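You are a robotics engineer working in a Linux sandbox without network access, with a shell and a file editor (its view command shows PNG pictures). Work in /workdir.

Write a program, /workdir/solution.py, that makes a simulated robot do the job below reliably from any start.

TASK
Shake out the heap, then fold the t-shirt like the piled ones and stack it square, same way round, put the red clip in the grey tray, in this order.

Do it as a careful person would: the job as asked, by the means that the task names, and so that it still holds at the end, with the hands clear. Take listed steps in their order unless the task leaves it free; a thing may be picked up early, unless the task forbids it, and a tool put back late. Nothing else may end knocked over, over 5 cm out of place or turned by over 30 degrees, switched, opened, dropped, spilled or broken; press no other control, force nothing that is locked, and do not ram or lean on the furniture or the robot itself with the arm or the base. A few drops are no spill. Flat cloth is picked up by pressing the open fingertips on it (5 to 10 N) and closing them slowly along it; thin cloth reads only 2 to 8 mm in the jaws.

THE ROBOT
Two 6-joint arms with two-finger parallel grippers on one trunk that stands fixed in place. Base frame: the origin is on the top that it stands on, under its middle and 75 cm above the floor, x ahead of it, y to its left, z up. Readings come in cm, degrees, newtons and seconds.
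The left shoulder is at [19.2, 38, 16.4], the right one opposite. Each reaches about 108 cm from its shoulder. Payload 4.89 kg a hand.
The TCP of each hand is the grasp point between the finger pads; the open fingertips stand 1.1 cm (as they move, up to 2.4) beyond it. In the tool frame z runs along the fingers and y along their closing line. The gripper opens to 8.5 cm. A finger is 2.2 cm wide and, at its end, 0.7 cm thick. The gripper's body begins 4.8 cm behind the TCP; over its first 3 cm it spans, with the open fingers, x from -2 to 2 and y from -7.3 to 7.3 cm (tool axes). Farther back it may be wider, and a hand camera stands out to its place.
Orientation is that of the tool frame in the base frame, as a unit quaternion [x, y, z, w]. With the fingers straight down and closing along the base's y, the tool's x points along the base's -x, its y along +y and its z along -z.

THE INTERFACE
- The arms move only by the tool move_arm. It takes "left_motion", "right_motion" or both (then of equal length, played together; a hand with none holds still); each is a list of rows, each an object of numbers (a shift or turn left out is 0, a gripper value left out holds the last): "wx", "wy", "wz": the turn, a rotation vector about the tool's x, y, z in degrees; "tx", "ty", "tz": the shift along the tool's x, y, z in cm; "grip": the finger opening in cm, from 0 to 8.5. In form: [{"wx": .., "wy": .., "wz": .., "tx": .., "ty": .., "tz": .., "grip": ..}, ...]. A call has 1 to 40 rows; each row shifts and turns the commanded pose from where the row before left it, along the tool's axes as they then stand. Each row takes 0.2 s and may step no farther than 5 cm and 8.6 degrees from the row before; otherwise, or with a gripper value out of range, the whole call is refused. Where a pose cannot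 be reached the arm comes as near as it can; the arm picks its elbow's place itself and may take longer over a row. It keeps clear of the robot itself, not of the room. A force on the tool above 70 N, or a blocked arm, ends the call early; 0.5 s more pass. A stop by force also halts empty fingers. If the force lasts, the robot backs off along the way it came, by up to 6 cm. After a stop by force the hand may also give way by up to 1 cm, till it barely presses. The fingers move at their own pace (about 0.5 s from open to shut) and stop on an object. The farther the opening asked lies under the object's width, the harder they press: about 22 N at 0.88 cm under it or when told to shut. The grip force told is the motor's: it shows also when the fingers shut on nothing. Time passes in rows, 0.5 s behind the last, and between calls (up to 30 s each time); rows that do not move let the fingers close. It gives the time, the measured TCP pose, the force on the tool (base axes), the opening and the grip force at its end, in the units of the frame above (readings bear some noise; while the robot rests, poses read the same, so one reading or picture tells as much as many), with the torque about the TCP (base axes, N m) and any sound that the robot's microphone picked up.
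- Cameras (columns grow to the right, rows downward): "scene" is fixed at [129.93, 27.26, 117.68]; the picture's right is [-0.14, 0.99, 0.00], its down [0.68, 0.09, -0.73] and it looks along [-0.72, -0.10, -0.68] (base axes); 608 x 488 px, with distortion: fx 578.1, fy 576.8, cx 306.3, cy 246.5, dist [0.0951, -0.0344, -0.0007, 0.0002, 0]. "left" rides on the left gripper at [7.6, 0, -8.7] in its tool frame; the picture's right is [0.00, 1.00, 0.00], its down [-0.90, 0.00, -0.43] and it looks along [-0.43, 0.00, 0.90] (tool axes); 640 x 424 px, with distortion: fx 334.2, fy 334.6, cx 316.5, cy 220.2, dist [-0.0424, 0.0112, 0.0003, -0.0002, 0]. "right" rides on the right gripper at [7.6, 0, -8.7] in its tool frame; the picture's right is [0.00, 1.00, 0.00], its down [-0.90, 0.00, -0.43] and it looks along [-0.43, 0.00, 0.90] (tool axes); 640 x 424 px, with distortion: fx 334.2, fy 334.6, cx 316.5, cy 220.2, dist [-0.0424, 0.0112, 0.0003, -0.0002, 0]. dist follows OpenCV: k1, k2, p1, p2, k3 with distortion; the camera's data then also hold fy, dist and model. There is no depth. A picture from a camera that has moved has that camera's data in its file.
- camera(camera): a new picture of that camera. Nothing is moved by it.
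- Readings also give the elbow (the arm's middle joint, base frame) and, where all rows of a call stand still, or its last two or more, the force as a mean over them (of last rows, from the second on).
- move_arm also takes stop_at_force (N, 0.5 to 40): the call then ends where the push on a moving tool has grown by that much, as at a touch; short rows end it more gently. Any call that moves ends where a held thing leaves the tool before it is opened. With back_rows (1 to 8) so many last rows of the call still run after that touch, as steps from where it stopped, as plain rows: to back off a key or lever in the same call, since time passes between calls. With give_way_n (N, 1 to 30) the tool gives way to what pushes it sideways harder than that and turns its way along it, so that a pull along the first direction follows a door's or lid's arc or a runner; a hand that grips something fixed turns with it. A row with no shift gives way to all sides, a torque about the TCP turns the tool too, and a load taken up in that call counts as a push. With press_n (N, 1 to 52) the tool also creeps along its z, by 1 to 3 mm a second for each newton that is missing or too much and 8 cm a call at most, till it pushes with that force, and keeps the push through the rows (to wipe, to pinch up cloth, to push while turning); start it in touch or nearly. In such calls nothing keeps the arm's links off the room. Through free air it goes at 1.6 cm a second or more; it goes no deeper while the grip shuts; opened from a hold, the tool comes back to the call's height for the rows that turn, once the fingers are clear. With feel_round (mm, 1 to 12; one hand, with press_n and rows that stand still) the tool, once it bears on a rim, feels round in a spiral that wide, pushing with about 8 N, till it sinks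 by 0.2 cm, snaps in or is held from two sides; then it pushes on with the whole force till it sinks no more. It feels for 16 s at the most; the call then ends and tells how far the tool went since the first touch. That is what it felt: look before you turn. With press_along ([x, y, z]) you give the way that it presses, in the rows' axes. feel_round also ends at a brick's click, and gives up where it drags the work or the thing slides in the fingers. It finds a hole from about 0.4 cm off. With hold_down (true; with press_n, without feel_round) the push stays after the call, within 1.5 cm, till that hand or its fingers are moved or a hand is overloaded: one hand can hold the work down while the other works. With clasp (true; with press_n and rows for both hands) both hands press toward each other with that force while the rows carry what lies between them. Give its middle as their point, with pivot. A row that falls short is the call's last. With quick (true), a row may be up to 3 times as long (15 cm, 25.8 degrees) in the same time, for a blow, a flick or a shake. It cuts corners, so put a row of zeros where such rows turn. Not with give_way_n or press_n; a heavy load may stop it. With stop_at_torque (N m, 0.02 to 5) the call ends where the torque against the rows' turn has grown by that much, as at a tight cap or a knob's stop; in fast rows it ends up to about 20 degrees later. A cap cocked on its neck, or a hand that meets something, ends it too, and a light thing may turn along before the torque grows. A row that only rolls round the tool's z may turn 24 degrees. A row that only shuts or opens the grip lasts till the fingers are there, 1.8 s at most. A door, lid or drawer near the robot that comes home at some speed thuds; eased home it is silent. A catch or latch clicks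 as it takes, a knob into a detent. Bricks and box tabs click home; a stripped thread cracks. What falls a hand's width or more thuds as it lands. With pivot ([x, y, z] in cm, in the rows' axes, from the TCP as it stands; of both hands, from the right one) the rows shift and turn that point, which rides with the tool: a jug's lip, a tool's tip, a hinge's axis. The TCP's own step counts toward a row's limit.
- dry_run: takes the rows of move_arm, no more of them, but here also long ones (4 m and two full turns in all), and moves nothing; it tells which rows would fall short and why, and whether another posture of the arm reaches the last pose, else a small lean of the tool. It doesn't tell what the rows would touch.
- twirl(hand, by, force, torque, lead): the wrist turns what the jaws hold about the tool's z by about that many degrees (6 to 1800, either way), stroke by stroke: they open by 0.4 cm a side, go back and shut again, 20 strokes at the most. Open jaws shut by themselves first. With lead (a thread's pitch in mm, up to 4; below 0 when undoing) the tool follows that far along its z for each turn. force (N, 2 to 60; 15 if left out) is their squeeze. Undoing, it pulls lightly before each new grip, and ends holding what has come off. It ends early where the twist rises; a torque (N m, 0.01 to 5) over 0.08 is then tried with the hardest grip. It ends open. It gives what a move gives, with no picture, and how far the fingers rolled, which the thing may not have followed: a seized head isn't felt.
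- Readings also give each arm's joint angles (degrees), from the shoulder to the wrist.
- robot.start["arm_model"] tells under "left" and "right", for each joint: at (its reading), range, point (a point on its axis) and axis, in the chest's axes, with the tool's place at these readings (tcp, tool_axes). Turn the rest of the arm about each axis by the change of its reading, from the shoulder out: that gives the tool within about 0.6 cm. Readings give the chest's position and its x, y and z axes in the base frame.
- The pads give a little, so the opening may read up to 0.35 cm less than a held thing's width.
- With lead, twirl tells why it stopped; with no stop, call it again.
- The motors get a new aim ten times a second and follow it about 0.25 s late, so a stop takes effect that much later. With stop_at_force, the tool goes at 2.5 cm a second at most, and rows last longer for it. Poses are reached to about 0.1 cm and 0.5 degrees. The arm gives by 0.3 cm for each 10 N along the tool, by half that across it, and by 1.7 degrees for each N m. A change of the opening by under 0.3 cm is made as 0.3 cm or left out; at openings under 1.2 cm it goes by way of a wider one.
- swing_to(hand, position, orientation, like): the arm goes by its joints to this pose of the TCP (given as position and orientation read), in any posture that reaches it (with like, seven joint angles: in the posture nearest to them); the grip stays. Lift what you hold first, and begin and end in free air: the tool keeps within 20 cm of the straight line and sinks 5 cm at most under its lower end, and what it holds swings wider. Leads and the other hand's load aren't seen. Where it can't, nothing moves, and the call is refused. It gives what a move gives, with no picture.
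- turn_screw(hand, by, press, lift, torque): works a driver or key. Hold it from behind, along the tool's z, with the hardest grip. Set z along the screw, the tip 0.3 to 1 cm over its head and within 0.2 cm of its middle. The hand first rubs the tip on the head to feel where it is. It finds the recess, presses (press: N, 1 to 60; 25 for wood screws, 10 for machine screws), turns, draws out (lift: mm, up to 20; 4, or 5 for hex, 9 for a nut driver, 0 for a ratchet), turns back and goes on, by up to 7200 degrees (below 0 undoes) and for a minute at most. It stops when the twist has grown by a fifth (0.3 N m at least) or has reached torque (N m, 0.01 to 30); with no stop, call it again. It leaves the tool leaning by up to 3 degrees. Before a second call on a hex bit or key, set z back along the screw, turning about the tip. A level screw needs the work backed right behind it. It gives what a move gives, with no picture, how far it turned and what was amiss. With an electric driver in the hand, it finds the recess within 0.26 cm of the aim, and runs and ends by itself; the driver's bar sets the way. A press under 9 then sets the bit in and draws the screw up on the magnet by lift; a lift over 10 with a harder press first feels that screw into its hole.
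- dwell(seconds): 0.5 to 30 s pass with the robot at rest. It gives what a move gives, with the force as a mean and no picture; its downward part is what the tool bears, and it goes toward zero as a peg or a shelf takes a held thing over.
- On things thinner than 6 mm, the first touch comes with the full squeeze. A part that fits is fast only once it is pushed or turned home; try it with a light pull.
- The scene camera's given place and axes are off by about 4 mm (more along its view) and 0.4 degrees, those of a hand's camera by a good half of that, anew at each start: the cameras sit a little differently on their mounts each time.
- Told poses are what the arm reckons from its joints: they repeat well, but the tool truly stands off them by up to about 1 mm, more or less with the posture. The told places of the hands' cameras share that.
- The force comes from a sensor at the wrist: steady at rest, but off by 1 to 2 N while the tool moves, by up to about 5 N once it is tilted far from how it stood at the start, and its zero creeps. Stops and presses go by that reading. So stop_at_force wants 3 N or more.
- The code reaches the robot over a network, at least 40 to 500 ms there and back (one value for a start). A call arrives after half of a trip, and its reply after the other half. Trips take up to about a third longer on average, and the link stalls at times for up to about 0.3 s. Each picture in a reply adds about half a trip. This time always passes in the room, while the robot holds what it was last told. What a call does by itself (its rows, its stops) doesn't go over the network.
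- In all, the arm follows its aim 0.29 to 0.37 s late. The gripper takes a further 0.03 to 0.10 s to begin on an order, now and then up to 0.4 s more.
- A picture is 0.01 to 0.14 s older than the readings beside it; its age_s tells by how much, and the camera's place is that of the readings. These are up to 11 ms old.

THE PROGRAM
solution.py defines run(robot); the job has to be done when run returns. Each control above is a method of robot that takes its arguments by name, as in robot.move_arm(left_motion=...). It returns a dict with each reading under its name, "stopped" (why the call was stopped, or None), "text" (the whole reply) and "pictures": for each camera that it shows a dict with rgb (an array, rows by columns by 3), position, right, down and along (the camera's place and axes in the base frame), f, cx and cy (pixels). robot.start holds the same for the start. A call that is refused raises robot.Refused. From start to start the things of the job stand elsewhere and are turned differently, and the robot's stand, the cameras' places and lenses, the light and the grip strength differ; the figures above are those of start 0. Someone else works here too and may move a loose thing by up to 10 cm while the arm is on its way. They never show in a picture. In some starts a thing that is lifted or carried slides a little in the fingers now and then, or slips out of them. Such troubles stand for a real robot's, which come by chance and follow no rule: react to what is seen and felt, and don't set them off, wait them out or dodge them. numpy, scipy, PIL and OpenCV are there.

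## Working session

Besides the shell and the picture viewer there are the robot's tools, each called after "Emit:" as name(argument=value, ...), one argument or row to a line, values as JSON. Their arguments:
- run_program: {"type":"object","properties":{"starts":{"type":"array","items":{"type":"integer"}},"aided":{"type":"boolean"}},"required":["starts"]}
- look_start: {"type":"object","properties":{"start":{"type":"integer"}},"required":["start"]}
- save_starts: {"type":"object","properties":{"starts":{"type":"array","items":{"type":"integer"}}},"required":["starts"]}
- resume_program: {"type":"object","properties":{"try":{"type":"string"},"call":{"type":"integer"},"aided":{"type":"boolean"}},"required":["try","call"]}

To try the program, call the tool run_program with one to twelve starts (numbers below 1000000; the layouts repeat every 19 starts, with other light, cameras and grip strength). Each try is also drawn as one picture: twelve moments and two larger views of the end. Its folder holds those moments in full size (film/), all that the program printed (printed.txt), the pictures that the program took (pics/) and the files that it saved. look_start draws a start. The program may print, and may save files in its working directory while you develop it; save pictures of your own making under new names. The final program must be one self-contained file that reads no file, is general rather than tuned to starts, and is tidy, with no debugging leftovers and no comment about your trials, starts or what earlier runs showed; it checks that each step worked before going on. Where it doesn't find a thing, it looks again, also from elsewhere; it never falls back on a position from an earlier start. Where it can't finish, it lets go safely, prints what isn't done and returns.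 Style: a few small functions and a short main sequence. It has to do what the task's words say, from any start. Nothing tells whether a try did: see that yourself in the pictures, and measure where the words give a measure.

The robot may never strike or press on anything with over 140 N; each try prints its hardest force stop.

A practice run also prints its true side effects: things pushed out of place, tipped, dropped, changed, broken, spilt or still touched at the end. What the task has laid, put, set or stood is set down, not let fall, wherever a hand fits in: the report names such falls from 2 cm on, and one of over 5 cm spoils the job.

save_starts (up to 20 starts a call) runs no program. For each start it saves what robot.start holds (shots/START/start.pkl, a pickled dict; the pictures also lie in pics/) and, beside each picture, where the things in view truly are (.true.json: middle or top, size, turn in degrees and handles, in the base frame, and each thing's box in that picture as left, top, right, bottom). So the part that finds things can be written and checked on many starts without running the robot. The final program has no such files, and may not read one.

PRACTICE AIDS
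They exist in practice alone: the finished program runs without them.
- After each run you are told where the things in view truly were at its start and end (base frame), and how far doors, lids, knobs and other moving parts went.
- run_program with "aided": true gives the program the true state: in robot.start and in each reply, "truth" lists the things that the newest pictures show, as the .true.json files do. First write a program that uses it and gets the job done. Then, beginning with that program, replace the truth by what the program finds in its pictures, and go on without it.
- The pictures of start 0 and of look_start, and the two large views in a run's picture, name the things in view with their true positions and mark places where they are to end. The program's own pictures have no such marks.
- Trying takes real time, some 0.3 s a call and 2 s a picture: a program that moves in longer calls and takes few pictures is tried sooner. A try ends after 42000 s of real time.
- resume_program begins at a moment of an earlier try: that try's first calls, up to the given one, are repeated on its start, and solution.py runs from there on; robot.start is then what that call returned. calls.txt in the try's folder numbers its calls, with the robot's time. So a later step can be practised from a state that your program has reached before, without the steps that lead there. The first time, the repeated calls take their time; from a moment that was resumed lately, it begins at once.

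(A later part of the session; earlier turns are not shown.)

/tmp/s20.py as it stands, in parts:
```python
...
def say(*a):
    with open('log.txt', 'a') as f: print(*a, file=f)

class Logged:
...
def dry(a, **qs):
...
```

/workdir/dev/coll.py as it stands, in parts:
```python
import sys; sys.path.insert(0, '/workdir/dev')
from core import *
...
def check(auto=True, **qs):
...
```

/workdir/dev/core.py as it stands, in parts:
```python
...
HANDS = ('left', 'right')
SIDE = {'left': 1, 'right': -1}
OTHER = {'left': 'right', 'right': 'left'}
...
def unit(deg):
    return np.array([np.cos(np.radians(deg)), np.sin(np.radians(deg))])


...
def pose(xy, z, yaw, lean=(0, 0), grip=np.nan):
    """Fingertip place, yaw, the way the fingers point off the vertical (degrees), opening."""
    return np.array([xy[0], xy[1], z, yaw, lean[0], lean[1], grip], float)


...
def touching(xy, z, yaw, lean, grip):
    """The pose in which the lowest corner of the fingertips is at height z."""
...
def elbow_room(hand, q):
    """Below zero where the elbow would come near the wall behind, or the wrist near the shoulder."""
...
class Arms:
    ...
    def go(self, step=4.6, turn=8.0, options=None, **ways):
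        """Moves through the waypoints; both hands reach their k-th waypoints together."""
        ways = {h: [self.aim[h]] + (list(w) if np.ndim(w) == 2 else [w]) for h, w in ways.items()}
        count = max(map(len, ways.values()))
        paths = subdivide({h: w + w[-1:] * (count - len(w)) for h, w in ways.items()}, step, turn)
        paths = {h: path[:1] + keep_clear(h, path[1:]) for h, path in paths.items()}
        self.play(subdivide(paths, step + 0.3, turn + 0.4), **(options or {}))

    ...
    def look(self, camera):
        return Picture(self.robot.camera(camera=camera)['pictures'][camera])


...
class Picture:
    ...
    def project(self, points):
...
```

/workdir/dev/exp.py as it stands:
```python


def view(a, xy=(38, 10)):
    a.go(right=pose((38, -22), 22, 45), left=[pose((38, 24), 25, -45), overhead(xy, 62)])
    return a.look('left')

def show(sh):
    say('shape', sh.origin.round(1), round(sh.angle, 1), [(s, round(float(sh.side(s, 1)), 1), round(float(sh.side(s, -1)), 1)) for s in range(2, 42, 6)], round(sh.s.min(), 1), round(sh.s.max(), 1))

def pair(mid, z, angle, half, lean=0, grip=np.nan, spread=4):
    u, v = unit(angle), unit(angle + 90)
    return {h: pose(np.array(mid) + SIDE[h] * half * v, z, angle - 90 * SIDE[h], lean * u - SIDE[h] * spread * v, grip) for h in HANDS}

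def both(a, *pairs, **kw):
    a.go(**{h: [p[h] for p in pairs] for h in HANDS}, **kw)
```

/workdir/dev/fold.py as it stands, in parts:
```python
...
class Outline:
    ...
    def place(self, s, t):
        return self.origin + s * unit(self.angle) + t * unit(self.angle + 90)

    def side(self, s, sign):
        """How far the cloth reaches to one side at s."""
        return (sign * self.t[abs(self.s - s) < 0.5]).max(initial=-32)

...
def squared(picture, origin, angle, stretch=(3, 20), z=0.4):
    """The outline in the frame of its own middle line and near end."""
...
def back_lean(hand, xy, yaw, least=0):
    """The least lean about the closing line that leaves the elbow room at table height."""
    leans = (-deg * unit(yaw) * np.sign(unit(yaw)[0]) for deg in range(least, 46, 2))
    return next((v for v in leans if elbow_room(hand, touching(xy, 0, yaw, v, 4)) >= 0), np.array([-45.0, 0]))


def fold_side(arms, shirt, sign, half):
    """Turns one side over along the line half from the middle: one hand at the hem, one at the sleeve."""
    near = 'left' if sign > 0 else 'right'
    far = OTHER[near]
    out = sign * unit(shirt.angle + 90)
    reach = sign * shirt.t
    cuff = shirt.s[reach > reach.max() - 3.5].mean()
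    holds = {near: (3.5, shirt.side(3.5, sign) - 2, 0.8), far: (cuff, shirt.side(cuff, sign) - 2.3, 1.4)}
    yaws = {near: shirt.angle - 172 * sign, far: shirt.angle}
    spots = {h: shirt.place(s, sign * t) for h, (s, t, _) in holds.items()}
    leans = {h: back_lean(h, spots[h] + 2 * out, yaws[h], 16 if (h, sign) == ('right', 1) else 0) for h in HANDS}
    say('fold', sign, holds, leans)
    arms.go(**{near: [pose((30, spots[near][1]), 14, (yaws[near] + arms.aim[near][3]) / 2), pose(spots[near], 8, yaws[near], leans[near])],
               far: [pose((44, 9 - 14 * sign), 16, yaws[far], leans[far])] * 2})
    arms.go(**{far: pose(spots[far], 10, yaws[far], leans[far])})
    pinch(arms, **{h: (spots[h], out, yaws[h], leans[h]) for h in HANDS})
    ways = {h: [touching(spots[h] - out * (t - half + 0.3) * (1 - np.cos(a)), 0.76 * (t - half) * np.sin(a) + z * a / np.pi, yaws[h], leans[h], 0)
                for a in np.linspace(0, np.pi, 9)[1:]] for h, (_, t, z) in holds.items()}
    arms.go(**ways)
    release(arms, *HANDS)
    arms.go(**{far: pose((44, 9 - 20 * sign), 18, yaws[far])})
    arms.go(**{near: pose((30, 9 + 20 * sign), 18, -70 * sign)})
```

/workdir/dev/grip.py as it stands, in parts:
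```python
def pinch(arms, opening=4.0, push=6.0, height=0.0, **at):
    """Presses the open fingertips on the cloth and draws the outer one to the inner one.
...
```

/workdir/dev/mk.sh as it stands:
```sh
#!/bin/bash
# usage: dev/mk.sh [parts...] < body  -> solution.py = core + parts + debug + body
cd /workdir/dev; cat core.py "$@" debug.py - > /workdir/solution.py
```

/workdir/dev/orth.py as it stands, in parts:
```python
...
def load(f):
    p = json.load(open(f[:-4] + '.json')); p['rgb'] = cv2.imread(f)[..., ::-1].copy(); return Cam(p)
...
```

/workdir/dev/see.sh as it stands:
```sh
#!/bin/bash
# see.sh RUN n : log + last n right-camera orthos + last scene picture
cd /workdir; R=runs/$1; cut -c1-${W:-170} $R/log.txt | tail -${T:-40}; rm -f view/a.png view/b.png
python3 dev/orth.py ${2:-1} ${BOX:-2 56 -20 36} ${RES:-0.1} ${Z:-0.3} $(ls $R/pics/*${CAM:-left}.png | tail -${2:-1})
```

Emit:
resume_program(
  try="025_start5",
  call=69,
  aided=true,
)

```text
start 5: the program ran to its end; ended at 184 s after 27 calls; force stops 0; side effects: none; picture: runs/026_start5/film.png
truly, at the start (base frame, cm): teal t-shirt middle [26.9, 10.1, 3.7], its own corners (two of the hem, then the upper outer ends) [[18.9, 10.1, 0.2], [26.3, 11.3, 0.1], [31.8, 0.7, 0.1], [21.5, 18.3, 0.1]], the middle of its top edge [35.2, 8.8, 0.5], 19% lying open; red clip middle [34.6, 49.0, 1.6], turned 120.0 degrees; grey tray top [34.0, 38.6, 1.0], turned 4.0 degrees; clip tray middle [34.0, 38.6, 2.0], turned 4.0 degrees; returns board middle [29.6, 43.5, 0.3], turned 97.0 degrees; washcloth middle [17.0, 59.8, 2.2], its own corners [[18.1, 64.6, 0.3], [10.9, 55.8, 0.3], [20.4, 57.7, 3.9], [26.3, 66.8, 0.3]], 28% lying open; folded teal t-shirt middle [28.8, -29.5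, 3.7], turned 86.0 degrees; folded teal t-shirt middle [28.9, -28.3, 1.6], turned 84.0 degrees; stock board middle [29.5, -29.1, 0.3], turned 85.0 degrees
truly, at the end (base frame, cm): teal t-shirt middle [30.4, -30.0, 6.2], its own corners (two of the hem, then the upper outer ends) [[19.9, -38.9, 2.5], [24.3, -21.4, 4.9], [27.5, -32.9, 5.2], [22.2, -32.9, 5.3]], the middle of its top edge [19.9, -28.0, 4.9], 29% lying open; red clip middle [34.6, 49.0, 1.6], turned 120.0 degrees; grey tray top [34.0, 38.6, 1.0], turned 4.0 degrees; folded teal t-shirt middle [28.8, -29.5, 3.7], turned 86.0 degrees; folded teal t-shirt middle [28.9, -28.3, 1.6], turned 84.0 degrees; stock board middle [29.5, -29.1, 0.3], turned 85.0 degrees; clip tray middle [34.0, 38.6, 2.0], turned 4.0 degrees; left drawer of the table middle [30.2, -26.0, -9.5], slid to 0.0 (shut 0.0, open 31.0); returns board middle [29.6, 43.5, 0.3], turned 97.0 degrees
truly, parts that move: right drawer of the table slides from 0 (shut) to 310 (open) mm: 0 at the start, 0 to 0 on the way, 0 at the end; left drawer of the table slides from 0 (shut) to 310 (open) mm: 0 at the start, 0 to 0 on the way, 0 at the end; brown mailer right inner wall turns from 90 (shut) to 0 (open) degrees: 0 at the start, 0 to 0 on the way, 0 at the end; brown mailer right wall top turns from 90 (shut) to 0 (open) degrees: 0 at the start, 0 to 0 on the way, 0 at the end; brown mailer right outer wall turns from 90 (shut) to 0 (open) degrees: -0 at the start, -0 to -0 on the way, -0 at the end; brown mailer right front ear turns from 90 (shut) to 0 (open) degrees: -0 at the start, -0 to -0 on the way, -0 at the end; brown mailer front wall turns from 90 (shut) to 0 (open) degrees: 0 at the start, 0 to 0 on the way, 0 at the end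; brown mailer left outer wall turns from 90 (shut) to 0 (open) degrees: -0 at the start, -0 to -0 on the way, -0 at the end
```

```bash
cd /workdir; W=190 dev/see.sh 026_start5 1 | grep -v "(1s)\|(2s)"; cp view/a.png view/l.png; CAM=right BOX="2 56 -55 -5" Z=6 T=0 dev/see.sh 026_start5 1; cat > dev/crop.py <<'EOF'
import sys, json, os, cv2, numpy as np
sys.path.insert(0,'/workdir/dev'); from orth import load
# crop.py cols width x0 x1 y0 y1 z1 files : crops of scene pictures round a box -> view/b.png
cols, w = int(sys.argv[1]), int(sys.argv[2]); x0, x1, y0, y1, z1 = map(float, sys.argv[3:8]); ims = []
for f in sys.argv[8:]:
    c = load(f); uv = c.project([(x, y, z) for x in (x0, x1) for y in (y0, y1) for z in (0, z1)])
    a = np.maximum(uv.min(0), 0).astype(int); b = uv.max(0).astype(int)
    im = c.rgb[a[1]:b[1], a[0]:b[0], ::-1].astype(float); im = np.clip(im * 200 / np.percentile(im[..., 1], 90), 0, 255).astype(np.uint8)
    im = cv2.resize(im, (w, int(w * im.shape[0] / im.shape[1])), interpolation=cv2.INTER_CUBIC)
    cv2.putText(im, f.split('/')[1].split('_')[-1] + ' ' + os.path.basename(f)[:3], (3, 14), 0, 0.45, (0, 255, 255), 1); ims.append(im)
h = max(i.shape[0] for i in ims); ims = [cv2.copyMakeBorder(i, 0, h - i.shape[0], 0, 0, 0) for i in ims]
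while len(ims) % cols: ims.append(ims[0] * 0)
cv2.imwrite('/workdir/view/b.png', np.vstack([np.hstack(ims[i:i + cols]) for i in range(0, len(ims), cols)]))
EOF
python3 dev/crop.py 4 380 15 52 -42 25 30 $(ls runs/026_start5/pics/*scene.png | tail -7); python3 -c "
import cv2,numpy as np
cv2.imwrite('view/a.png',np.hstack([cv2.imread('view/l.png'),cv2.imread('view/a.png')]))"
```

```text
[1] look left {'own_corners': [[10.8, 3.7, 2.7], [12.1, 16.7, 4.2], [42.4, 4.6, 2.8], [45.4, 8.2, 2.3]], 'neck': [51.5, 9.5, 0.1], 'lies_open': 0.5, 'top_z': 4.2}
[2] move t=142 (3s) L [13.3 16.5 12.5] F[1. 0. 0.] w8.53 R [13.5 -0.8 12.4] F[ 1. -2.  0.] w2.97 
[4] move t=145 (12s) L [13.1 16.8  2.9] F[-1.  0.  7.] w4.08 R [13.5 -0.8  3.1] F[ 0. -1.  0.] w3.97 
[5] move t=147 (44s) L [13.2 14.8  3.1] F[1. 2. 7.] w0.41 R [13.5  1.2  2.8] F[ 1. -3.  5.] w0.32 
[6] move t=151 (69s) L [46.4 15.6  4.8] F[1. 1. 1.] w0.41 R [46.6  2.   4.8] F[ 0. -1.  0.] w0.27 
[7] look scene {'own_corners': [[42.8, 3.1, 3.7], [44.9, 15.6, 4.1], [43.1, 5.0, 1.6], [45.4, 8.3, 2.0]], 'neck': [51.5, 9.5, 0.1], 'lies_open': 0.24, 'top_z': 5.6}
[8] move t=153 (26s) L [46.3 15.6 12.8] F[0. 0. 0.] w3.05 R [46.7  2.  12.7] F[ 0. -0. -0.] w3.00 
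[9] move t=157 (8s) L [41.1 10.1 51. ] F[ 0.  1. -0.] w8.53 R [ 38.  -22.   24.5] F[-0. -0. -0.] w3.00 
[10] look left {'own_corners': [[42.4, 3.6, 4.2], [46.7, 14.7, 5.0], [42.9, 5.1, 1.8], [45.4, 8.4, 2.1]], 'neck': [51.5, 9.5, 0.1], 'lies_open': 0.24, 'top_z': 5.8}
shape [31.6  9. ] 0.4 [(2, 8.8, 9.0), (8, 8.8, 8.6), (14, 8.4, 8.6), (20, 6.8, 7.0), (26, -32.0, -32.0), (32, -32.0, -32.0), (38, -32.0, -32.0)] -0.4 20.8
[11] look scene {'own_corners': [[42.4, 3.6, 4.2], [46.7, 14.7, 5.0], [42.9, 5.1, 1.8], [45.4, 8.4, 2.1]], 'neck': [51.5, 9.5, 0.1], 'lies_open': 0.24, 'top_z': 5.8}
[12] move t=162 (4s) L [31.  15.7 12.6] F[-0.  0.  0.] w8.53 R [31.1  2.3 12.4] F[ 1. -1.  0.] w3.00 
[14] move t=164 (11s) L [31.5 15.7  3. ] F[-1.  0.  1.] w5.05 R [31.6  2.3  2.9] F[ 1. -1. -0.] w5.00 
[15] move t=166 (38s) L [34.  15.7  3. ] F[-4. -1. 11.] w0.84 R [34.   2.4  3. ] F[-3. -1. 11.] w0.65 
[16] move t=169 (47s) L [46.6 15.8 33.3] F[ 1.  0. -0.] w0.73 R [46.7  2.5 33.2] F[ 2. -1. -1.] w0.32 
[17] look scene {'own_corners': [[47.0, 0.1, 10.2], [46.5, 16.2, 13.7], [46.6, 5.1, 19.3], [45.8, 7.3, 15.6]], 'neck': [42.8, 9.6, 12.0], 'lies_open': 0.1, 'top_z': 33.1}
[18] move t=173 (50s) L [ 20.2 -22.3  32.7] F[ 2. -0.  0.] w0.73 R [ 19.3 -35.6  32.7] F[ 2. -2. -0.] w0.32 
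[19] look scene {'own_corners': [[19.4, -39.5, 10.5], [19.5, -21.1, 14.0], [20.0, -33.1, 19.8], [20.5, -32.1, 15.9]], 'neck': [19.5, -28.2, 13.1], 'lies_open': 0.1, 'top_z': 32.8}
[20] move t=175 (37s) L [ 33.9 -23.2  17. ] F[ 1. -0.  1.] w0.73 R [ 33.  -36.5  16.9] F[ 1. -1.  0.] w0.32 
[21] look scene {'own_corners': [[19.7, -38.9, 2.9], [23.5, -22.2, 4.9], [27.1, -32.9, 5.3], [22.0, -33.0, 5.1]], 'neck': [17.3, -28.8, 4.7], 'lies_open': 0.23, 'top_z': 16.9}
[22] move t=177 (29s) L [ 40.4 -23.6   8. ] F[ 1. -0.  2.] w0.73 R [ 39.5 -37.    8. ] F[ 0. -1.  1.] w0.32 
[23] look scene {'own_corners': [[19.8, -39.2, 2.8], [24.3, -21.4, 5.0], [27.5, -32.9, 5.2], [22.2, -32.9, 5.5]], 'neck': [19.9, -28.1, 4.9], 'lies_open': 0.28, 'top_z': 8.4}
[24] move t=178 (20s) L [ 44.4 -23.9  18. ] F[2. 0. 0.] w3.05 R [ 43.5 -37.2  18. ] F[ 1. -2. -0.] w2.97 
[25] move t=184 (4s) L [40.1 10.  27.5] F[ 0. -0. -0.] w3.05 R [ 36.2 -28.   33.9] F[ 1. -1. -1.] w8.53 
[26] look right {'own_corners': [[19.9, -38.9, 2.5], [24.3, -21.4, 4.9], [27.5, -32.9, 5.2], [22.2, -32.9, 5.3]], 'neck': [19.9, -28.0, 4.9], 'lies_open': 0.29, 'top_z': 8.5}
[27] look scene {'own_corners': [[19.9, -38.9, 2.5], [24.3, -21.4, 4.9], [27.5, -32.9, 5.2], [22.2, -32.9, 5.3]], 'neck': [19.9, -28.0, 4.9], 'lies_open': 0.29, 'top_z': 8.5}
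```

View /workdir/view/a.png

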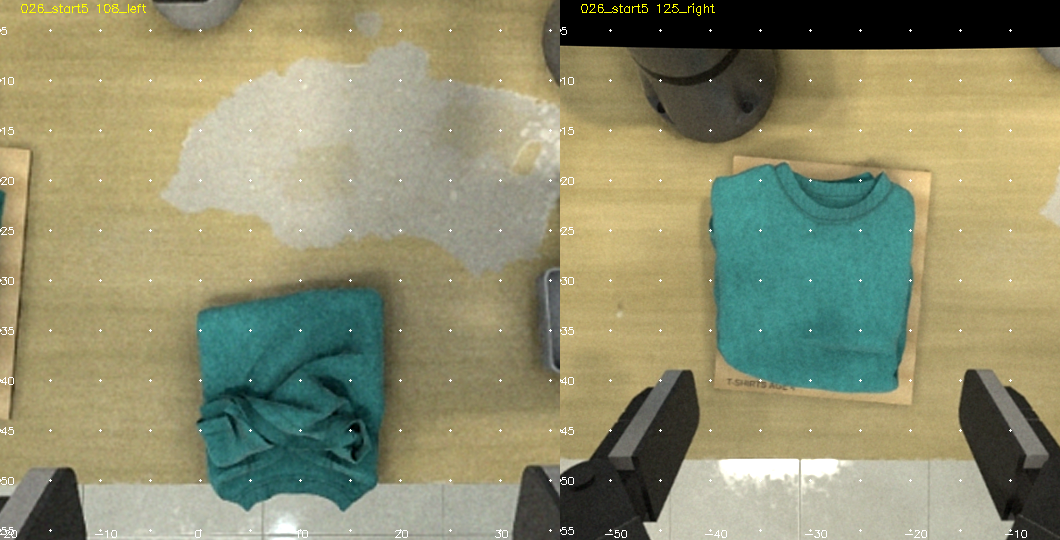

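View /workdir/view/b.png

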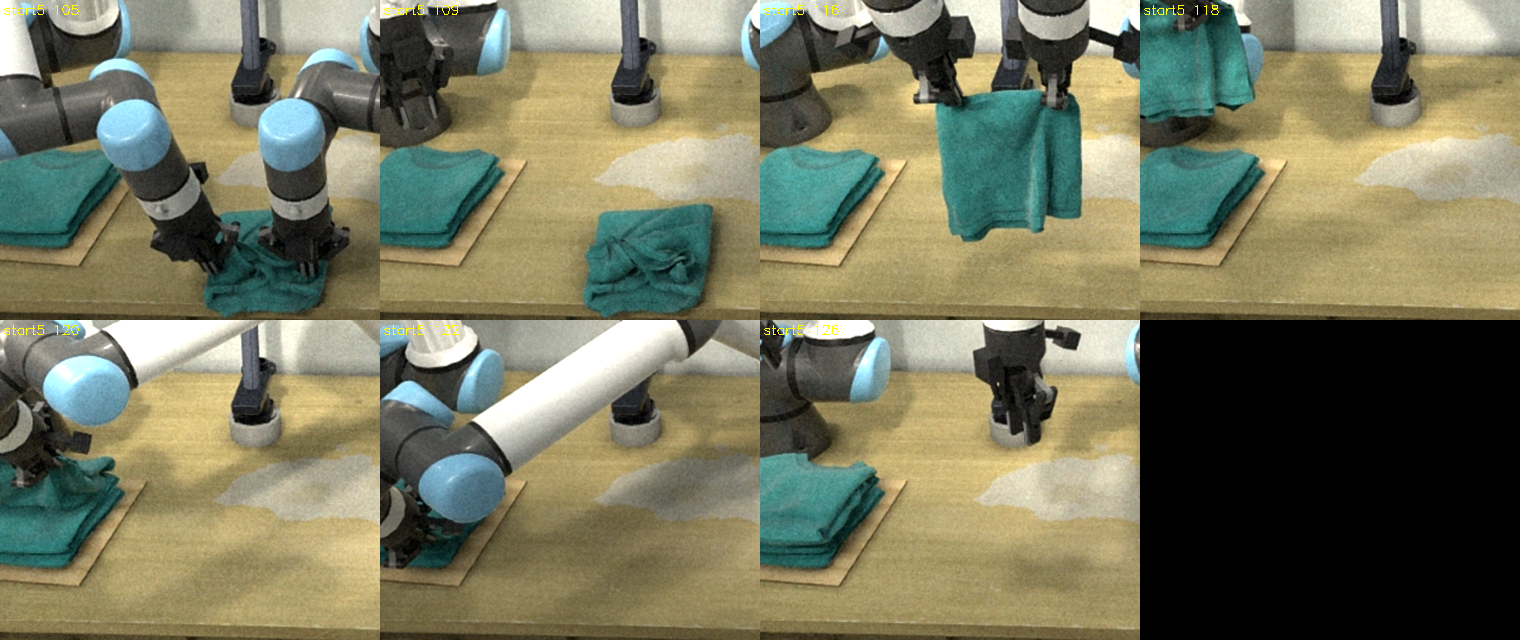

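```bash
cd /workdir
python3 - <<'EOF'
s=open('dev/fold.py').read()
s=s[:s.index('def fold_side')]
s+='''def turn_over(arms, roll, **holds):
    """holds: hand=(place, outward direction, yaw, lean, travel, height at the end)."""
    pinch(arms, **{h: hold[:4] for h, hold in holds.items()})
    arms.go(**{h: [touching(spot - out * travel / 2 * (1 - np.cos(np.pi * f)), 0.38 * travel * np.sin(np.pi * f) + z * f, yaw, lean + roll * f * out, 0)
                   for f in np.linspace(0, 1, 9)[1:]] for h, (spot, out, yaw, lean, travel, z) in holds.items()})
    let_go(arms, **{h: -hold[1] for h, hold in holds.items()})


def let_go(arms, **away):
    """Opens and draws off, so that the held edge falls the way given."""
    arms.go(**{h: [arms.at(h, (*(d * u), up), grip) for d, up, grip in ((0.3, 0.2, 1.5), (0.8, 0.5, 3), (1.6, 1.2, 3), (3, 4, 3), (3, 8, 3))] for h, u in away.items()})


def fold_side(arms, shirt, sign, half):
    """Turns one side over along the line half from the middle: one hand at the hem, one at the sleeve."""
    near = 'left' if sign > 0 else 'right'
    far = OTHER[near]
    out = sign * unit(shirt.angle + 90)
    reach = sign * shirt.t
    cuff = shirt.s[reach > reach.max() - 3.5].mean()
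    at = {near: (2.2, shirt.side(3, sign) - 2, 1.0), far: (cuff, shirt.side(cuff, sign) - 2.3, 1.6)}
    yaws = {near: shirt.angle - 172 * sign, far: shirt.angle}
    spots = {h: shirt.place(s, sign * t) for h, (s, t, _) in at.items()}
    leans = {h: back_lean(h, spots[h] + 2 * out, yaws[h], 16 if (h, sign) == ('right', 1) else 0) for h in HANDS}
    say('fold', sign, at, leans)
    arms.go(**{near: [pose((30, spots[near][1]), 14, (yaws[near] + arms.aim[near][3]) / 2), pose(spots[near], 8, yaws[near], leans[near])],
               far: [pose((44, 9 - 14 * sign), 16, yaws[far], leans[far])] * 2})
    arms.go(**{far: pose(spots[far], 10, yaws[far], leans[far])})
    turn_over(arms, 30, **{h: (spots[h], out, yaws[h], leans[h], 2 * (t - half) - (0 if h == near else 0.8), z) for h, (_, t, z) in at.items()})
    arms.go(**{far: pose((44, 9 - 20 * sign), 18, yaws[far])})
    arms.go(**{near: pose((30, 9 + 20 * sign), 18, -70 * sign)})
'''
open('dev/fold.py','w').write(s)
EOF
dev/mk.sh grip.py fold.py exp.py <<'EOF'

def run(robot):
    a = Arms(Logged(robot))
    a.go(**{h: a.at(h, (-1.0, 0, -1.0)) for h in HANDS})
    let_go(a, left=np.array([-0.6, 0]), right=np.array([-0.6, 0]))
    a.go(**{h: pose((25, 9 + 16 * SIDE[h]), 15, -90 * SIDE[h]) for h in HANDS})
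    sh = squared(view(a), (10, 9), 0); show(sh)
    a.go(left=pose((42, 24), 25, 0))
    fold_side(a, sh, -1, 9.4)
    fold_side(a, sh, 1, 9.4)
    sh = squared(view(a), sh.origin, sh.angle, (3, 36), 0.8); show(sh)
    a.look('scene')
    both(a, pair((30, 9), 20, 0, 9))
    for x in (8, 9, 10, 11):
        for y in (6, 9, 12):
            say(x, y, [dry(a, **{h: [pair((x + 2, y), 12, 0, 6.5)[h], pair((x, y), 0, 0, 6.5, lean, 4, sp)[h]] for h in HANDS})[:60] for lean, sp in ((0, 0), (-6, 0))])
EOF
```

```text
(no output)
```

Emit:
resume_program(
  try="022_start5",
  call=41,
  aided=true,
)

```text
start 5: the program crashed; ended at 116 s after 19 calls; force stops 0; side effects: none; picture: runs/027_start5/film.png
truly, at the start (base frame, cm): teal t-shirt middle [26.9, 10.1, 3.7], its own corners (two of the hem, then the upper outer ends) [[18.9, 10.1, 0.2], [26.3, 11.3, 0.1], [31.8, 0.7, 0.1], [21.5, 18.3, 0.1]], the middle of its top edge [35.2, 8.8, 0.5], 19% lying open; red clip middle [34.6, 49.0, 1.6], turned 120.0 degrees; grey tray top [34.0, 38.6, 1.0], turned 4.0 degrees; clip tray middle [34.0, 38.6, 2.0], turned 4.0 degrees; returns board middle [29.6, 43.5, 0.3], turned 97.0 degrees; washcloth middle [17.0, 59.8, 2.2], its own corners [[18.1, 64.6, 0.3], [10.9, 55.8, 0.3], [20.4, 57.7, 3.9], [26.3, 66.8, 0.3]], 28% lying open; folded teal t-shirt middle [28.8, -29.5, 3.7], turned 86.0 degrees; folded teal t-shirt middle [28.9, -28.3, 1.6], turned 84.0 degrees; stock board middle [29.5, -29.1, 0.3], turned 85.0 degrees
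truly, at the end (base frame, cm): teal t-shirt middle [32.5, 11.2, 0.5], its own corners (two of the hem, then the upper outer ends) [[10.5, 3.6, 1.2], [9.6, 24.1, 0.7], [42.8, 32.9, 1.1], [46.2, 6.6, 2.2]], the middle of its top edge [51.8, 9.1, -0.4], 76% lying open; red clip middle [34.6, 49.0, 1.6], turned 120.0 degrees; grey tray top [34.0, 38.6, 1.0], turned 4.0 degrees; clip tray middle [34.0, 38.6, 2.0], turned 4.0 degrees; returns board middle [29.6, 43.5, 0.3], turned 97.0 degrees; right drawer of the table middle [30.2, 34.0, -9.5], slid to 0.0 (shut 0.0, open 31.0); purple jar middle [39.8, 40.8, -21.8], turned 27.0 degrees; blue jar middle [39.8, 48.3, -21.8], turned 52.0 degrees; gift box middle [28.5, 26.8, -22.7], turned 90.0 degrees; gift board middle [28.5, 38.0, -24.8], turned 90.0 degrees; yellow jar middle [39.8, 55.8, -21.8], turned 77.0 degrees; washcloth middle [17.0, 59.8, 2.2], its own corners [[18.1, 64.6, 0.3], [10.9, 55.8, 0.3], [20.4, 57.7, 3.9], [26.3, 66.8, 0.3]], 28% lying open; brown mailer right inner wall middle [30.5, 8.9, -25.6], turned to 0.0 degrees (shut 90.0, open 0.0); brown mailer right wall top middle [30.5, 5.5, -25.6], turned to 0.0 degrees (shut 90.0, open 0.0); brown mailer right outer wall middle [30.5, 2.0, -25.6], turned to -0.0 degrees (shut 90.0, open 0.0); brown mailer right front ear middle [39.2, 1.0, -25.6], turned to -0.0 degrees (shut 90.0, open 0.0)
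truly, parts that move: right drawer of the table slides from 0 (shut) to 310 (open) mm: 0 at the start, 0 to 0 on the way, 0 at the end; left drawer of the table slides from 0 (shut) to 310 (open) mm: 0 at the start, 0 to 0 on the way, 0 at the end; brown mailer right outer wall turns from 90 (shut) to 0 (open) degrees: -0 at the start, -0 to -0 on the way, -0 at the end; brown mailer right wall top turns from 90 (shut) to 0 (open) degrees: 0 at the start, 0 to 0 on the way, 0 at the end; brown mailer right inner wall turns from 90 (shut) to 0 (open) degrees: 0 at the start, 0 to 0 on the way, 0 at the end; brown mailer left outer wall turns from 90 (shut) to 0 (open) degrees: -0 at the start, -0 to -0 on the way, -0 at the end; brown mailer front wall turns from 90 (shut) to 0 (open) degrees: 0 at the start, 0 to 0 on the way, 0 at the end; brown mailer right front ear turns from 90 (shut) to 0 (open) degrees: -0 at the start, -0 to -0 on the way, -0 at the end
Traceback (most recent call last):
  File "solution.py", line 360, in run
    fold_side(a, sh, 1, 9.4)
    ~~~~~~~~~^^^^^^^^^^^^^^^
  File "solution.py", line 305, in fold_side
    turn_over(arms, 30, **{h: (spots[h], out, yaws[h], leans[h], 2 * (t - half) - (0 if h == near else 0.8), z) for h, (_, t, z) in at.items()})
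    ~~~~~~~~~^^^^^^^^^^^^^^^^^^^^^^^^^^^^^^^^^^^^^^^^^^^^^^^^^^^^^^^^^^^^^^^^^^^^^^^^^^^^^^^^^^^^^^^^^^^^^^^^^^^^^^^^^^^^^^^^^^^^^^^^^^^^^^^^^^^
  File "solution.py", line 279, in turn_over
    pinch(arms, **{h: hold[:4] for h, hold in holds.items()})
    ~~~~~^^^^^^^^^^^^^^^^^^^^^^^^^^^^^^^^^^^^^^^^^^^^^^^^^^^^
  File "solution.py", line 218, in pinch
    arms.go(**{h: [fingers(h, opening, z) for z in (2, 0.7, 0.1)] for h in hands})
    ~~~~~~~^^^^^^^^^^^^^^^^^^^^^^^^^^^^^^^^^^^^^^^^^^^^^^^^^^^^^^^^^^^^^^^^^^^^^^^
  File "solution.py", line 148, in go
    self.play(subdivide(paths, step + 0.3, turn + 0.4), **(options or {}))
    ~~~~~~~~~^^^^^^^^^^^^^^^^^^^^^^^^^^^^^^^^^^^^^^^^^^^^^^^^^^^^^^^^^^^^^
  File "solution.py", line 160, in play
    raise Trouble(self.last['stopped'] or 'an arm fell short')
<run_path>.Trouble: an arm fell short
```

```bash
cd /workdir; W=330 T=8 dev/see.sh 027_start5 1; tail -3 runs/027_start5/calls.txt; ls runs/027_start5/pics | tail -4
```

```text
[13] move t=99 (9s) L [42.6 11.4 12.2] F[-1. -1.  1.] w2.97 R [12.2  8.  11.6] F[ 1. -1. -2.] w3.00 
[14] move t=101 (1s) L [44.  28.9 20.5] F[ 0.  0. -0.] w2.97 
[15] move t=105 (3s) R [ 30.1 -11.   20.5] F[ 0. -0. -2.] w3.00 
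fold 1 {'left': (2.2, np.float64(13.99999999999983), 1.0), 'right': (np.float64(31.730997304582065), np.float64(21.6999999999998), 1.6)} {'left': array([-31.5913469,  -5.0977251]), 'right': array([-15.99668415,  -0.32572434])}
[16] move t=111 (5s) L [13.3 22.4 10.1] F[2. 0. 0.] w2.97 R [44.7 -5.  18.3] F[ 1. -1. -1.] w3.00 
[17] move t=114 (2s) R [41.9 30.8 12.4] F[ 1. -1. -1.] w3.00 
[18] move t=115 (1s) L [13.2 24.5  7.6] F[ 2. -0.  0.] w4.08 R [41.9 32.9  7.6] F[ 2. -1. -1.] w4.00 
[19] move t=116 (1s) L [13.2 24.6  5.3] F[2. 0. 1.] w4.08 R [41.9 32.9  4.6] F[ 1. -1. -1.] w4.00  left hand out of reach, approached as far as the arm can: row 1 (row 1: the arm would meet the robot's body; short by 0.7 cm and 1.0 degrees)
58 113.9 s move_arm
59 115.2 s move_arm
60 116.2 s move_arm
057_scene.json
057_scene.png
063_left.json
063_left.png
```

```bash
cd /workdir; python3 - <<'EOF'
import sys; sys.path.insert(0,'/workdir/dev')
from coll import *
print('failed', check(False,left=touching((12.4,24.6),2,-171,(-31.6,-5.1),4)))
print('ok', check(False,left=touching((13.7,23.9),0,-171,(-25.7,-3.9),4)))
for p in ((12.4,22),(12.4,24.6),(12.4,27),(10.5,25)):
    print(p)
    for yaw in (-172,-160,0,-10,-20,-30,-45):
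        out=[]
        d=unit(yaw)*-np.sign(unit(yaw)[0])
        for deg in (10,15,20,25,30,35):
            q=touching(p,0,yaw,deg*d,4); g=check(False,left=q)
            out.append(f'{deg}:{g[0]} {g[1].split()[0][2:]} {"" if elbow_room("left",q)>=0 else "X"}'.ljust(26))
        print('  ',yaw,*out)
EOF
W=100 T=0 dev/see.sh 027_start5 1; python3 dev/crop.py 1 600 5 55 -15 40 5 $(ls runs/027_start5/pics/*scene.png | tail -1); ls runs/027_start5/film | tail -3
```

```text
failed (np.float64(4.5), 'l.bar-shoulder  l: q1=5 q6=-168 D=19 room=3')
ok (np.float64(5.4), 'l.w2-upper  l: q1=9 q6=-164 D=17 room=3')
(12.4, 22)
   -172 10:2.1 w2-upper X          15:3.1 w2-upper X          20:4.3 w2-upper X          25:5.4 w2-upper            30:6.5 w2-upper            35:7.4 bar-shoulder       
   -160 10:1.4 w2-upper X          15:2.2 w2-upper X          20:3.0 w2-upper X          25:3.8 w2-upper X          30:4.7 w2-upper X          35:5.1 bar-shoulder       
   0 10:1.7 cam-shoulder X      15:1.7 cam-shoulder X      20:2.0 cam-shoulder        25:2.4 cam-shoulder        30:3.1 cam-shoulder        35:3.8 cam-shoulder       
   -10 10:1.6 cam-shoulder X      15:2.0 cam-shoulder X      20:2.6 cam-shoulder        25:3.3 cam-shoulder        30:4.2 cam-shoulder        35:5.1 cam-shoulder       
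   -20 10:1.7 cam-shoulder X      15:2.4 cam-shoulder X      20:3.3 cam-shoulder        25:4.2 cam-shoulder        30:5.3 cam-shoulder        35:6.4 cam-shoulder       
   -30 10:2.1 cam-shoulder X      15:3.0 cam-shoulder        20:4.1 cam-shoulder        25:5.2 cam-shoulder        30:6.4 cam-shoulder        35:7.6 cam-shoulder       
   -45 10:2.9 cam-shoulder X      15:4.0 cam-shoulder        20:5.3 cam-shoulder        25:6.6 cam-shoulder        30:7.9 cam-shoulder        35:9.2 cam-shoulder       
(12.4, 24.6)
   -172 10:1.1 w2-upper X          15:2.1 w2-upper X          20:3.2 w2-upper X          25:4.3 w2-upper X          30:5.1 w3-shoulder         35:5.8 w3-shoulder        
   -160 10:0.7 w2-upper X          15:1.5 w2-upper X          20:2.1 w3-shoulder X       25:2.4 w3-shoulder X       30:2.9 w3-shoulder X       35:3.4 w3-shoulder X      
   0 10:-1.7 cam-shoulder X     15:-1.5 cam-shoulder X     20:-1.1 cam-shoulder X     25:-0.4 cam-shoulder       30:0.4 cam-shoulder        35:1.3 cam-shoulder       
   -10 10:-1.5 cam-shoulder X     15:-1.0 cam-shoulder X     20:-0.3 cam-shoulder X     25:0.6 cam-shoulder        30:1.6 cam-shoulder        35:2.7 cam-shoulder       
   -20 10:-1.1 cam-shoulder X     15:-0.3 cam-shoulder X     20:0.7 cam-shoulder X      25:1.8 cam-shoulder        30:2.9 cam-shoulder        35:4.1 cam-shoulder       
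   -30 10:-0.6 cam-shoulder X     15:0.5 cam-shoulder X      20:1.6 cam-shoulder        25:2.8 cam-shoulder        30:4.1 cam-shoulder        35:5.3 cam-shoulder       
   -45 10:0.4 cam-shoulder X      15:1.6 cam-shoulder X      20:2.9 cam-shoulder        25:4.2 cam-shoulder        30:5.5 cam-shoulder        35:6.9 cam-shoulder       
(12.4, 27)
   -172 10:0.2 w3-shoulder X       15:0.9 w3-shoulder X       20:1.7 w3-shoulder X       25:2.5 w3-shoulder X       30:3.3 w3-shoulder X       35:4.2 w3-shoulder        
   -160 10:-99 ft X                15:-0.7 w3-shoulder X      20:-0.2 w3-shoulder X      25:0.5 w3-shoulder X       30:1.2 w3-shoulder X       35:1.9 w3-shoulder X      
   0 10:-4.4 cam-shoulder X     15:-4.2 cam-shoulder X     20:-3.6 cam-shoulder X     25:-2.8 cam-shoulder X     30:-1.8 cam-shoulder       35:-0.7 cam-shoulder      
   -10 10:-4.0 cam-shoulder X     15:-3.4 cam-shoulder X     20:-2.5 cam-shoulder X     25:-1.5 cam-shoulder X     30:-0.4 cam-shoulder       35:0.8 cam-shoulder       
   -20 10:-3.4 cam-shoulder X     15:-2.6 cam-shoulder X     20:-1.5 cam-shoulder X     25:-0.3 cam-shoulder       30:0.9 cam-shoulder        35:2.2 cam-shoulder       
   -30 10:-2.8 cam-shoulder X     15:-1.7 cam-shoulder X     20:-0.5 cam-shoulder X     25:0.8 cam-shoulder        30:2.1 cam-shoulder        35:3.4 cam-shoulder       
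   -45 10:-1.7 cam-shoulder X     15:-0.5 cam-shoulder X     20:0.8 cam-shoulder X      25:2.2 cam-shoulder        30:3.5 cam-shoulder        35:4.9 cam-shoulder       
(10.5, 25)
   -172 10:0.7 w2-upper X          15:1.5 w3-shoulder X       20:2.0 w3-shoulder X       25:2.5 w3-shoulder X       30:3.1 w3-shoulder X       35:3.8 w3-shoulder        
   -160 10:-99 ft X                15:-0.2 w3-shoulder X      20:-0.0 w3-shoulder X      25:0.3 w3-shoulder X       30:0.8 w3-shoulder X       35:1.4 w3-shoulder X      
   0 10:-2.9 cam-shoulder X     15:-3.0 cam-shoulder X     20:-2.7 cam-shoulder X     25:-2.2 cam-shoulder X     30:-1.5 cam-shoulder       35:-0.6 cam-shoulder      
   -10 10:-2.9 cam-shoulder X     15:-2.5 cam-shoulder X     20:-1.9 cam-shoulder X     25:-1.1 cam-shoulder X     30:-0.1 cam-shoulder       35:0.9 cam-shoulder       
   -20 10:-2.5 cam-shoulder X     15:-1.8 cam-shoulder X     20:-0.9 cam-shoulder X     25:0.1 cam-shoulder        30:1.2 cam-shoulder        35:2.4 cam-shoulder       
   -30 10:-1.9 cam-shoulder X     15:-1.0 cam-shoulder X     20:0.1 cam-shoulder X      25:1.2 cam-shoulder        30:2.5 cam-shoulder        35:3.7 cam-shoulder       
   -45 10:-1.0 cam-shoulder X     15:0.2 cam-shoulder X      20:1.4 cam-shoulder X      25:2.7 cam-shoulder        30:4.1 cam-shoulder        35:5.4 cam-shoulder       
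09_111s.png
10_111s.png
11_116s.png
```

View /workdir/view/a.png

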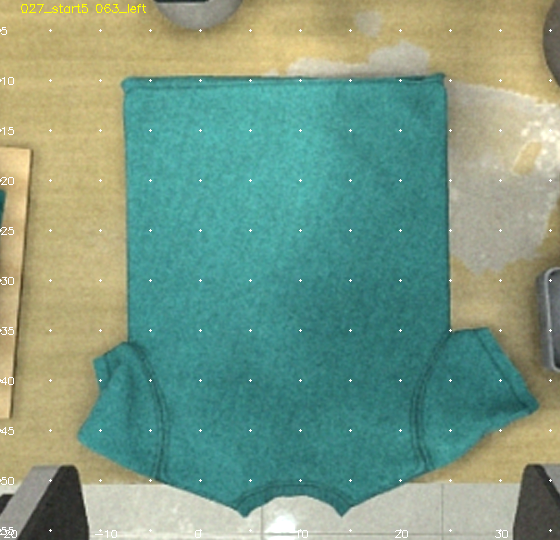

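```bash
cd /workdir; dev/mk.sh grip.py fold.py exp.py <<'EOF'

def run(robot):
    a = Arms(Logged(robot))
    a.go(left=[pose((40, a.aim['left'][1] - 5), 30, -20), pose((36, 24), 28, -90)], right=pose((38, -22), 28, 45))
    for yaw in (-175, -168, -10, -20, -30, -45):
        a.go(left=pose((30, 24), 22, yaw if yaw > -90 else -160))
        d = unit(yaw) * -np.sign(unit(yaw)[0])
        for x in (10.5, 12.5):
            out = []
            for deg in (20, 28, 36, 44):
                best = '--'
                for y in (21, 22.5, 24, 25.5, 27, 28.5):
                    ok = dry(a, left=[touching((26, y), 10, yaw, deg * d, 4), touching((x, y), 5, yaw, deg * d, 4), touching((x, y), 0, yaw, deg * d, 4)])
                    if ok != 'ok': break
                    best = y
                room = max([y for y in np.arange(15, 30, 0.5) if elbow_room('left', touching((x, y), 0, yaw, deg * d, 4)) >= 0], default=0)
                out.append(f'{deg}: {best} (room {room})')
            say('RES', yaw, x, out)
    both(a, pair((30, 9), 22, 0, 9))
    for x in (8, 9, 10, 11):
        out = []
        for yaw in (90, 110):
          for lean in (0, -6):
            best = None
            for y in (8, 7, 6, 5, 4, 3, 2, 1, 0, -1, -2):
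                if dry(a, right=[touching((26, -4), 10, yaw, (lean, 0), 4), touching((x + 2, y), 6, yaw, (lean, 0), 4), touching((x, y), 0, yaw, (lean, 0), 4)]) != 'ok': break
                best = y
            out.append((yaw, lean, best))
        say('RES', x, out)
EOF
```

```text
(no output)
```

Emit:
run_program(
  starts=[5],
  aided=true,
)

```text
start 5: the program ran to its end; ended at 55 s after 320 calls; force stops 0; side effects: none; picture: runs/028_start5/film.png
truly, at the start (base frame, cm): teal t-shirt middle [26.9, 10.1, 3.7], its own corners (two of the hem, then the upper outer ends) [[18.9, 10.1, 0.2], [26.3, 11.3, 0.1], [31.8, 0.7, 0.1], [21.5, 18.3, 0.1]], the middle of its top edge [35.2, 8.8, 0.5], 19% lying open; red clip middle [34.6, 49.0, 1.6], turned 120.0 degrees; grey tray top [34.0, 38.6, 1.0], turned 4.0 degrees; clip tray middle [34.0, 38.6, 2.0], turned 4.0 degrees; returns board middle [29.6, 43.5, 0.3], turned 97.0 degrees; washcloth middle [17.0, 59.8, 2.2], its own corners [[18.1, 64.6, 0.3], [10.9, 55.8, 0.3], [20.4, 57.7, 3.9], [26.3, 66.8, 0.3]], 28% lying open; folded teal t-shirt middle [28.8, -29.5, 3.7], turned 86.0 degrees; folded teal t-shirt middle [28.9, -28.3, 1.6], turned 84.0 degrees; stock board middle [29.5, -29.1, 0.3], turned 85.0 degrees
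truly, at the end (base frame, cm): teal t-shirt middle [26.9, 10.1, 3.7], its own corners (two of the hem, then the upper outer ends) [[18.9, 10.1, 0.2], [26.3, 11.3, 0.1], [31.8, 0.7, 0.1], [21.5, 18.3, 0.1]], the middle of its top edge [35.2, 8.8, 0.5], 19% lying open; red clip middle [34.6, 49.0, 1.6], turned 120.0 degrees; grey tray top [34.0, 38.6, 1.0], turned 4.0 degrees; clip tray middle [34.0, 38.6, 2.0], turned 4.0 degrees; returns board middle [29.6, 43.5, 0.3], turned 97.0 degrees; folded teal t-shirt middle [28.8, -29.5, 3.7], turned 86.0 degrees; folded teal t-shirt middle [28.9, -28.3, 1.6], turned 84.0 degrees; right drawer of the table middle [30.2, 34.0, -9.5], slid to 0.0 (shut 0.0, open 31.0); stock board middle [29.5, -29.1, 0.3], turned 85.0 degrees; left drawer of the table middle [30.2, -26.0, -9.5], slid to 0.0 (shut 0.0, open 31.0)
truly, parts that move: left drawer of the table slides from 0 (shut) to 310 (open) mm: 0 at the start, 0 to 0 on the way, 0 at the end; right drawer of the table slides from 0 (shut) to 310 (open) mm: 0 at the start, 0 to 0 on the way, 0 at the end
```

```bash
cd /workdir; grep RES $(ls -d runs/* | tail -1)/log.txt
```

```text
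RES -175 10.5 ['20: 22.5 (room 19.5)', '28: 22.5 (room 22.5)', '36: 24 (room 26.5)', '44: 25.5 (room 29.5)']
RES -175 12.5 ['20: 22.5 (room 21.0)', '28: 24 (room 25.0)', '36: 25.5 (room 29.5)', '44: 27 (room 29.5)']
RES -168 10.5 ['20: 21 (room 18.0)', '28: 21 (room 20.5)', '36: 22.5 (room 24.0)', '44: 22.5 (room 28.5)']
RES -168 12.5 ['20: 22.5 (room 19.5)', '28: 22.5 (room 23.0)', '36: 24 (room 27.5)', '44: 25.5 (room 29.5)']
RES -10 10.5 ['20: 21 (room 21.5)', '28: 22.5 (room 26.0)', '36: 24 (room 29.5)', '44: 27 (room 29.5)']
RES -10 12.5 ['20: 22.5 (room 23.5)', '28: 24 (room 28.0)', '36: 25.5 (room 29.5)', '44: 28.5 (room 29.5)']
RES -20 10.5 ['20: 21 (room 22.5)', '28: 24 (room 27.5)', '36: 25.5 (room 29.5)', '44: 28.5 (room 29.5)']
RES -20 12.5 ['20: 22.5 (room 24.5)', '28: 25.5 (room 29.5)', '36: 28.5 (room 29.5)', '44: 28.5 (room 29.5)']
RES -30 10.5 ['20: 22.5 (room 23.5)', '28: 25.5 (room 28.5)', '36: 27 (room 29.5)', '44: 28.5 (room 29.5)']
RES -30 12.5 ['20: 24 (room 25.0)', '28: 27 (room 29.5)', '36: 28.5 (room 29.5)', '44: 28.5 (room 29.5)']
RES -45 10.5 ['20: 24 (room 24.5)', '28: 27 (room 29.5)', '36: 28.5 (room 29.5)', '44: 28.5 (room 29.5)']
RES -45 12.5 ['20: 25.5 (room 26.0)', '28: 28.5 (room 29.5)', '36: 28.5 (room 29.5)', '44: 28.5 (room 29.5)']
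RES 8 [(90, 0, 6), (90, -6, 6), (110, 0, 8), (110, -6, 7)]
RES 9 [(90, 0, 5), (90, -6, 5), (110, 0, 7), (110, -6, 6)]
RES 10 [(90, 0, 4), (90, -6, 4), (110, 0, 5), (110, -6, 4)]
RES 11 [(90, 0, -2), (90, -6, -2), (110, 0, -2), (110, -6, -2)]
```

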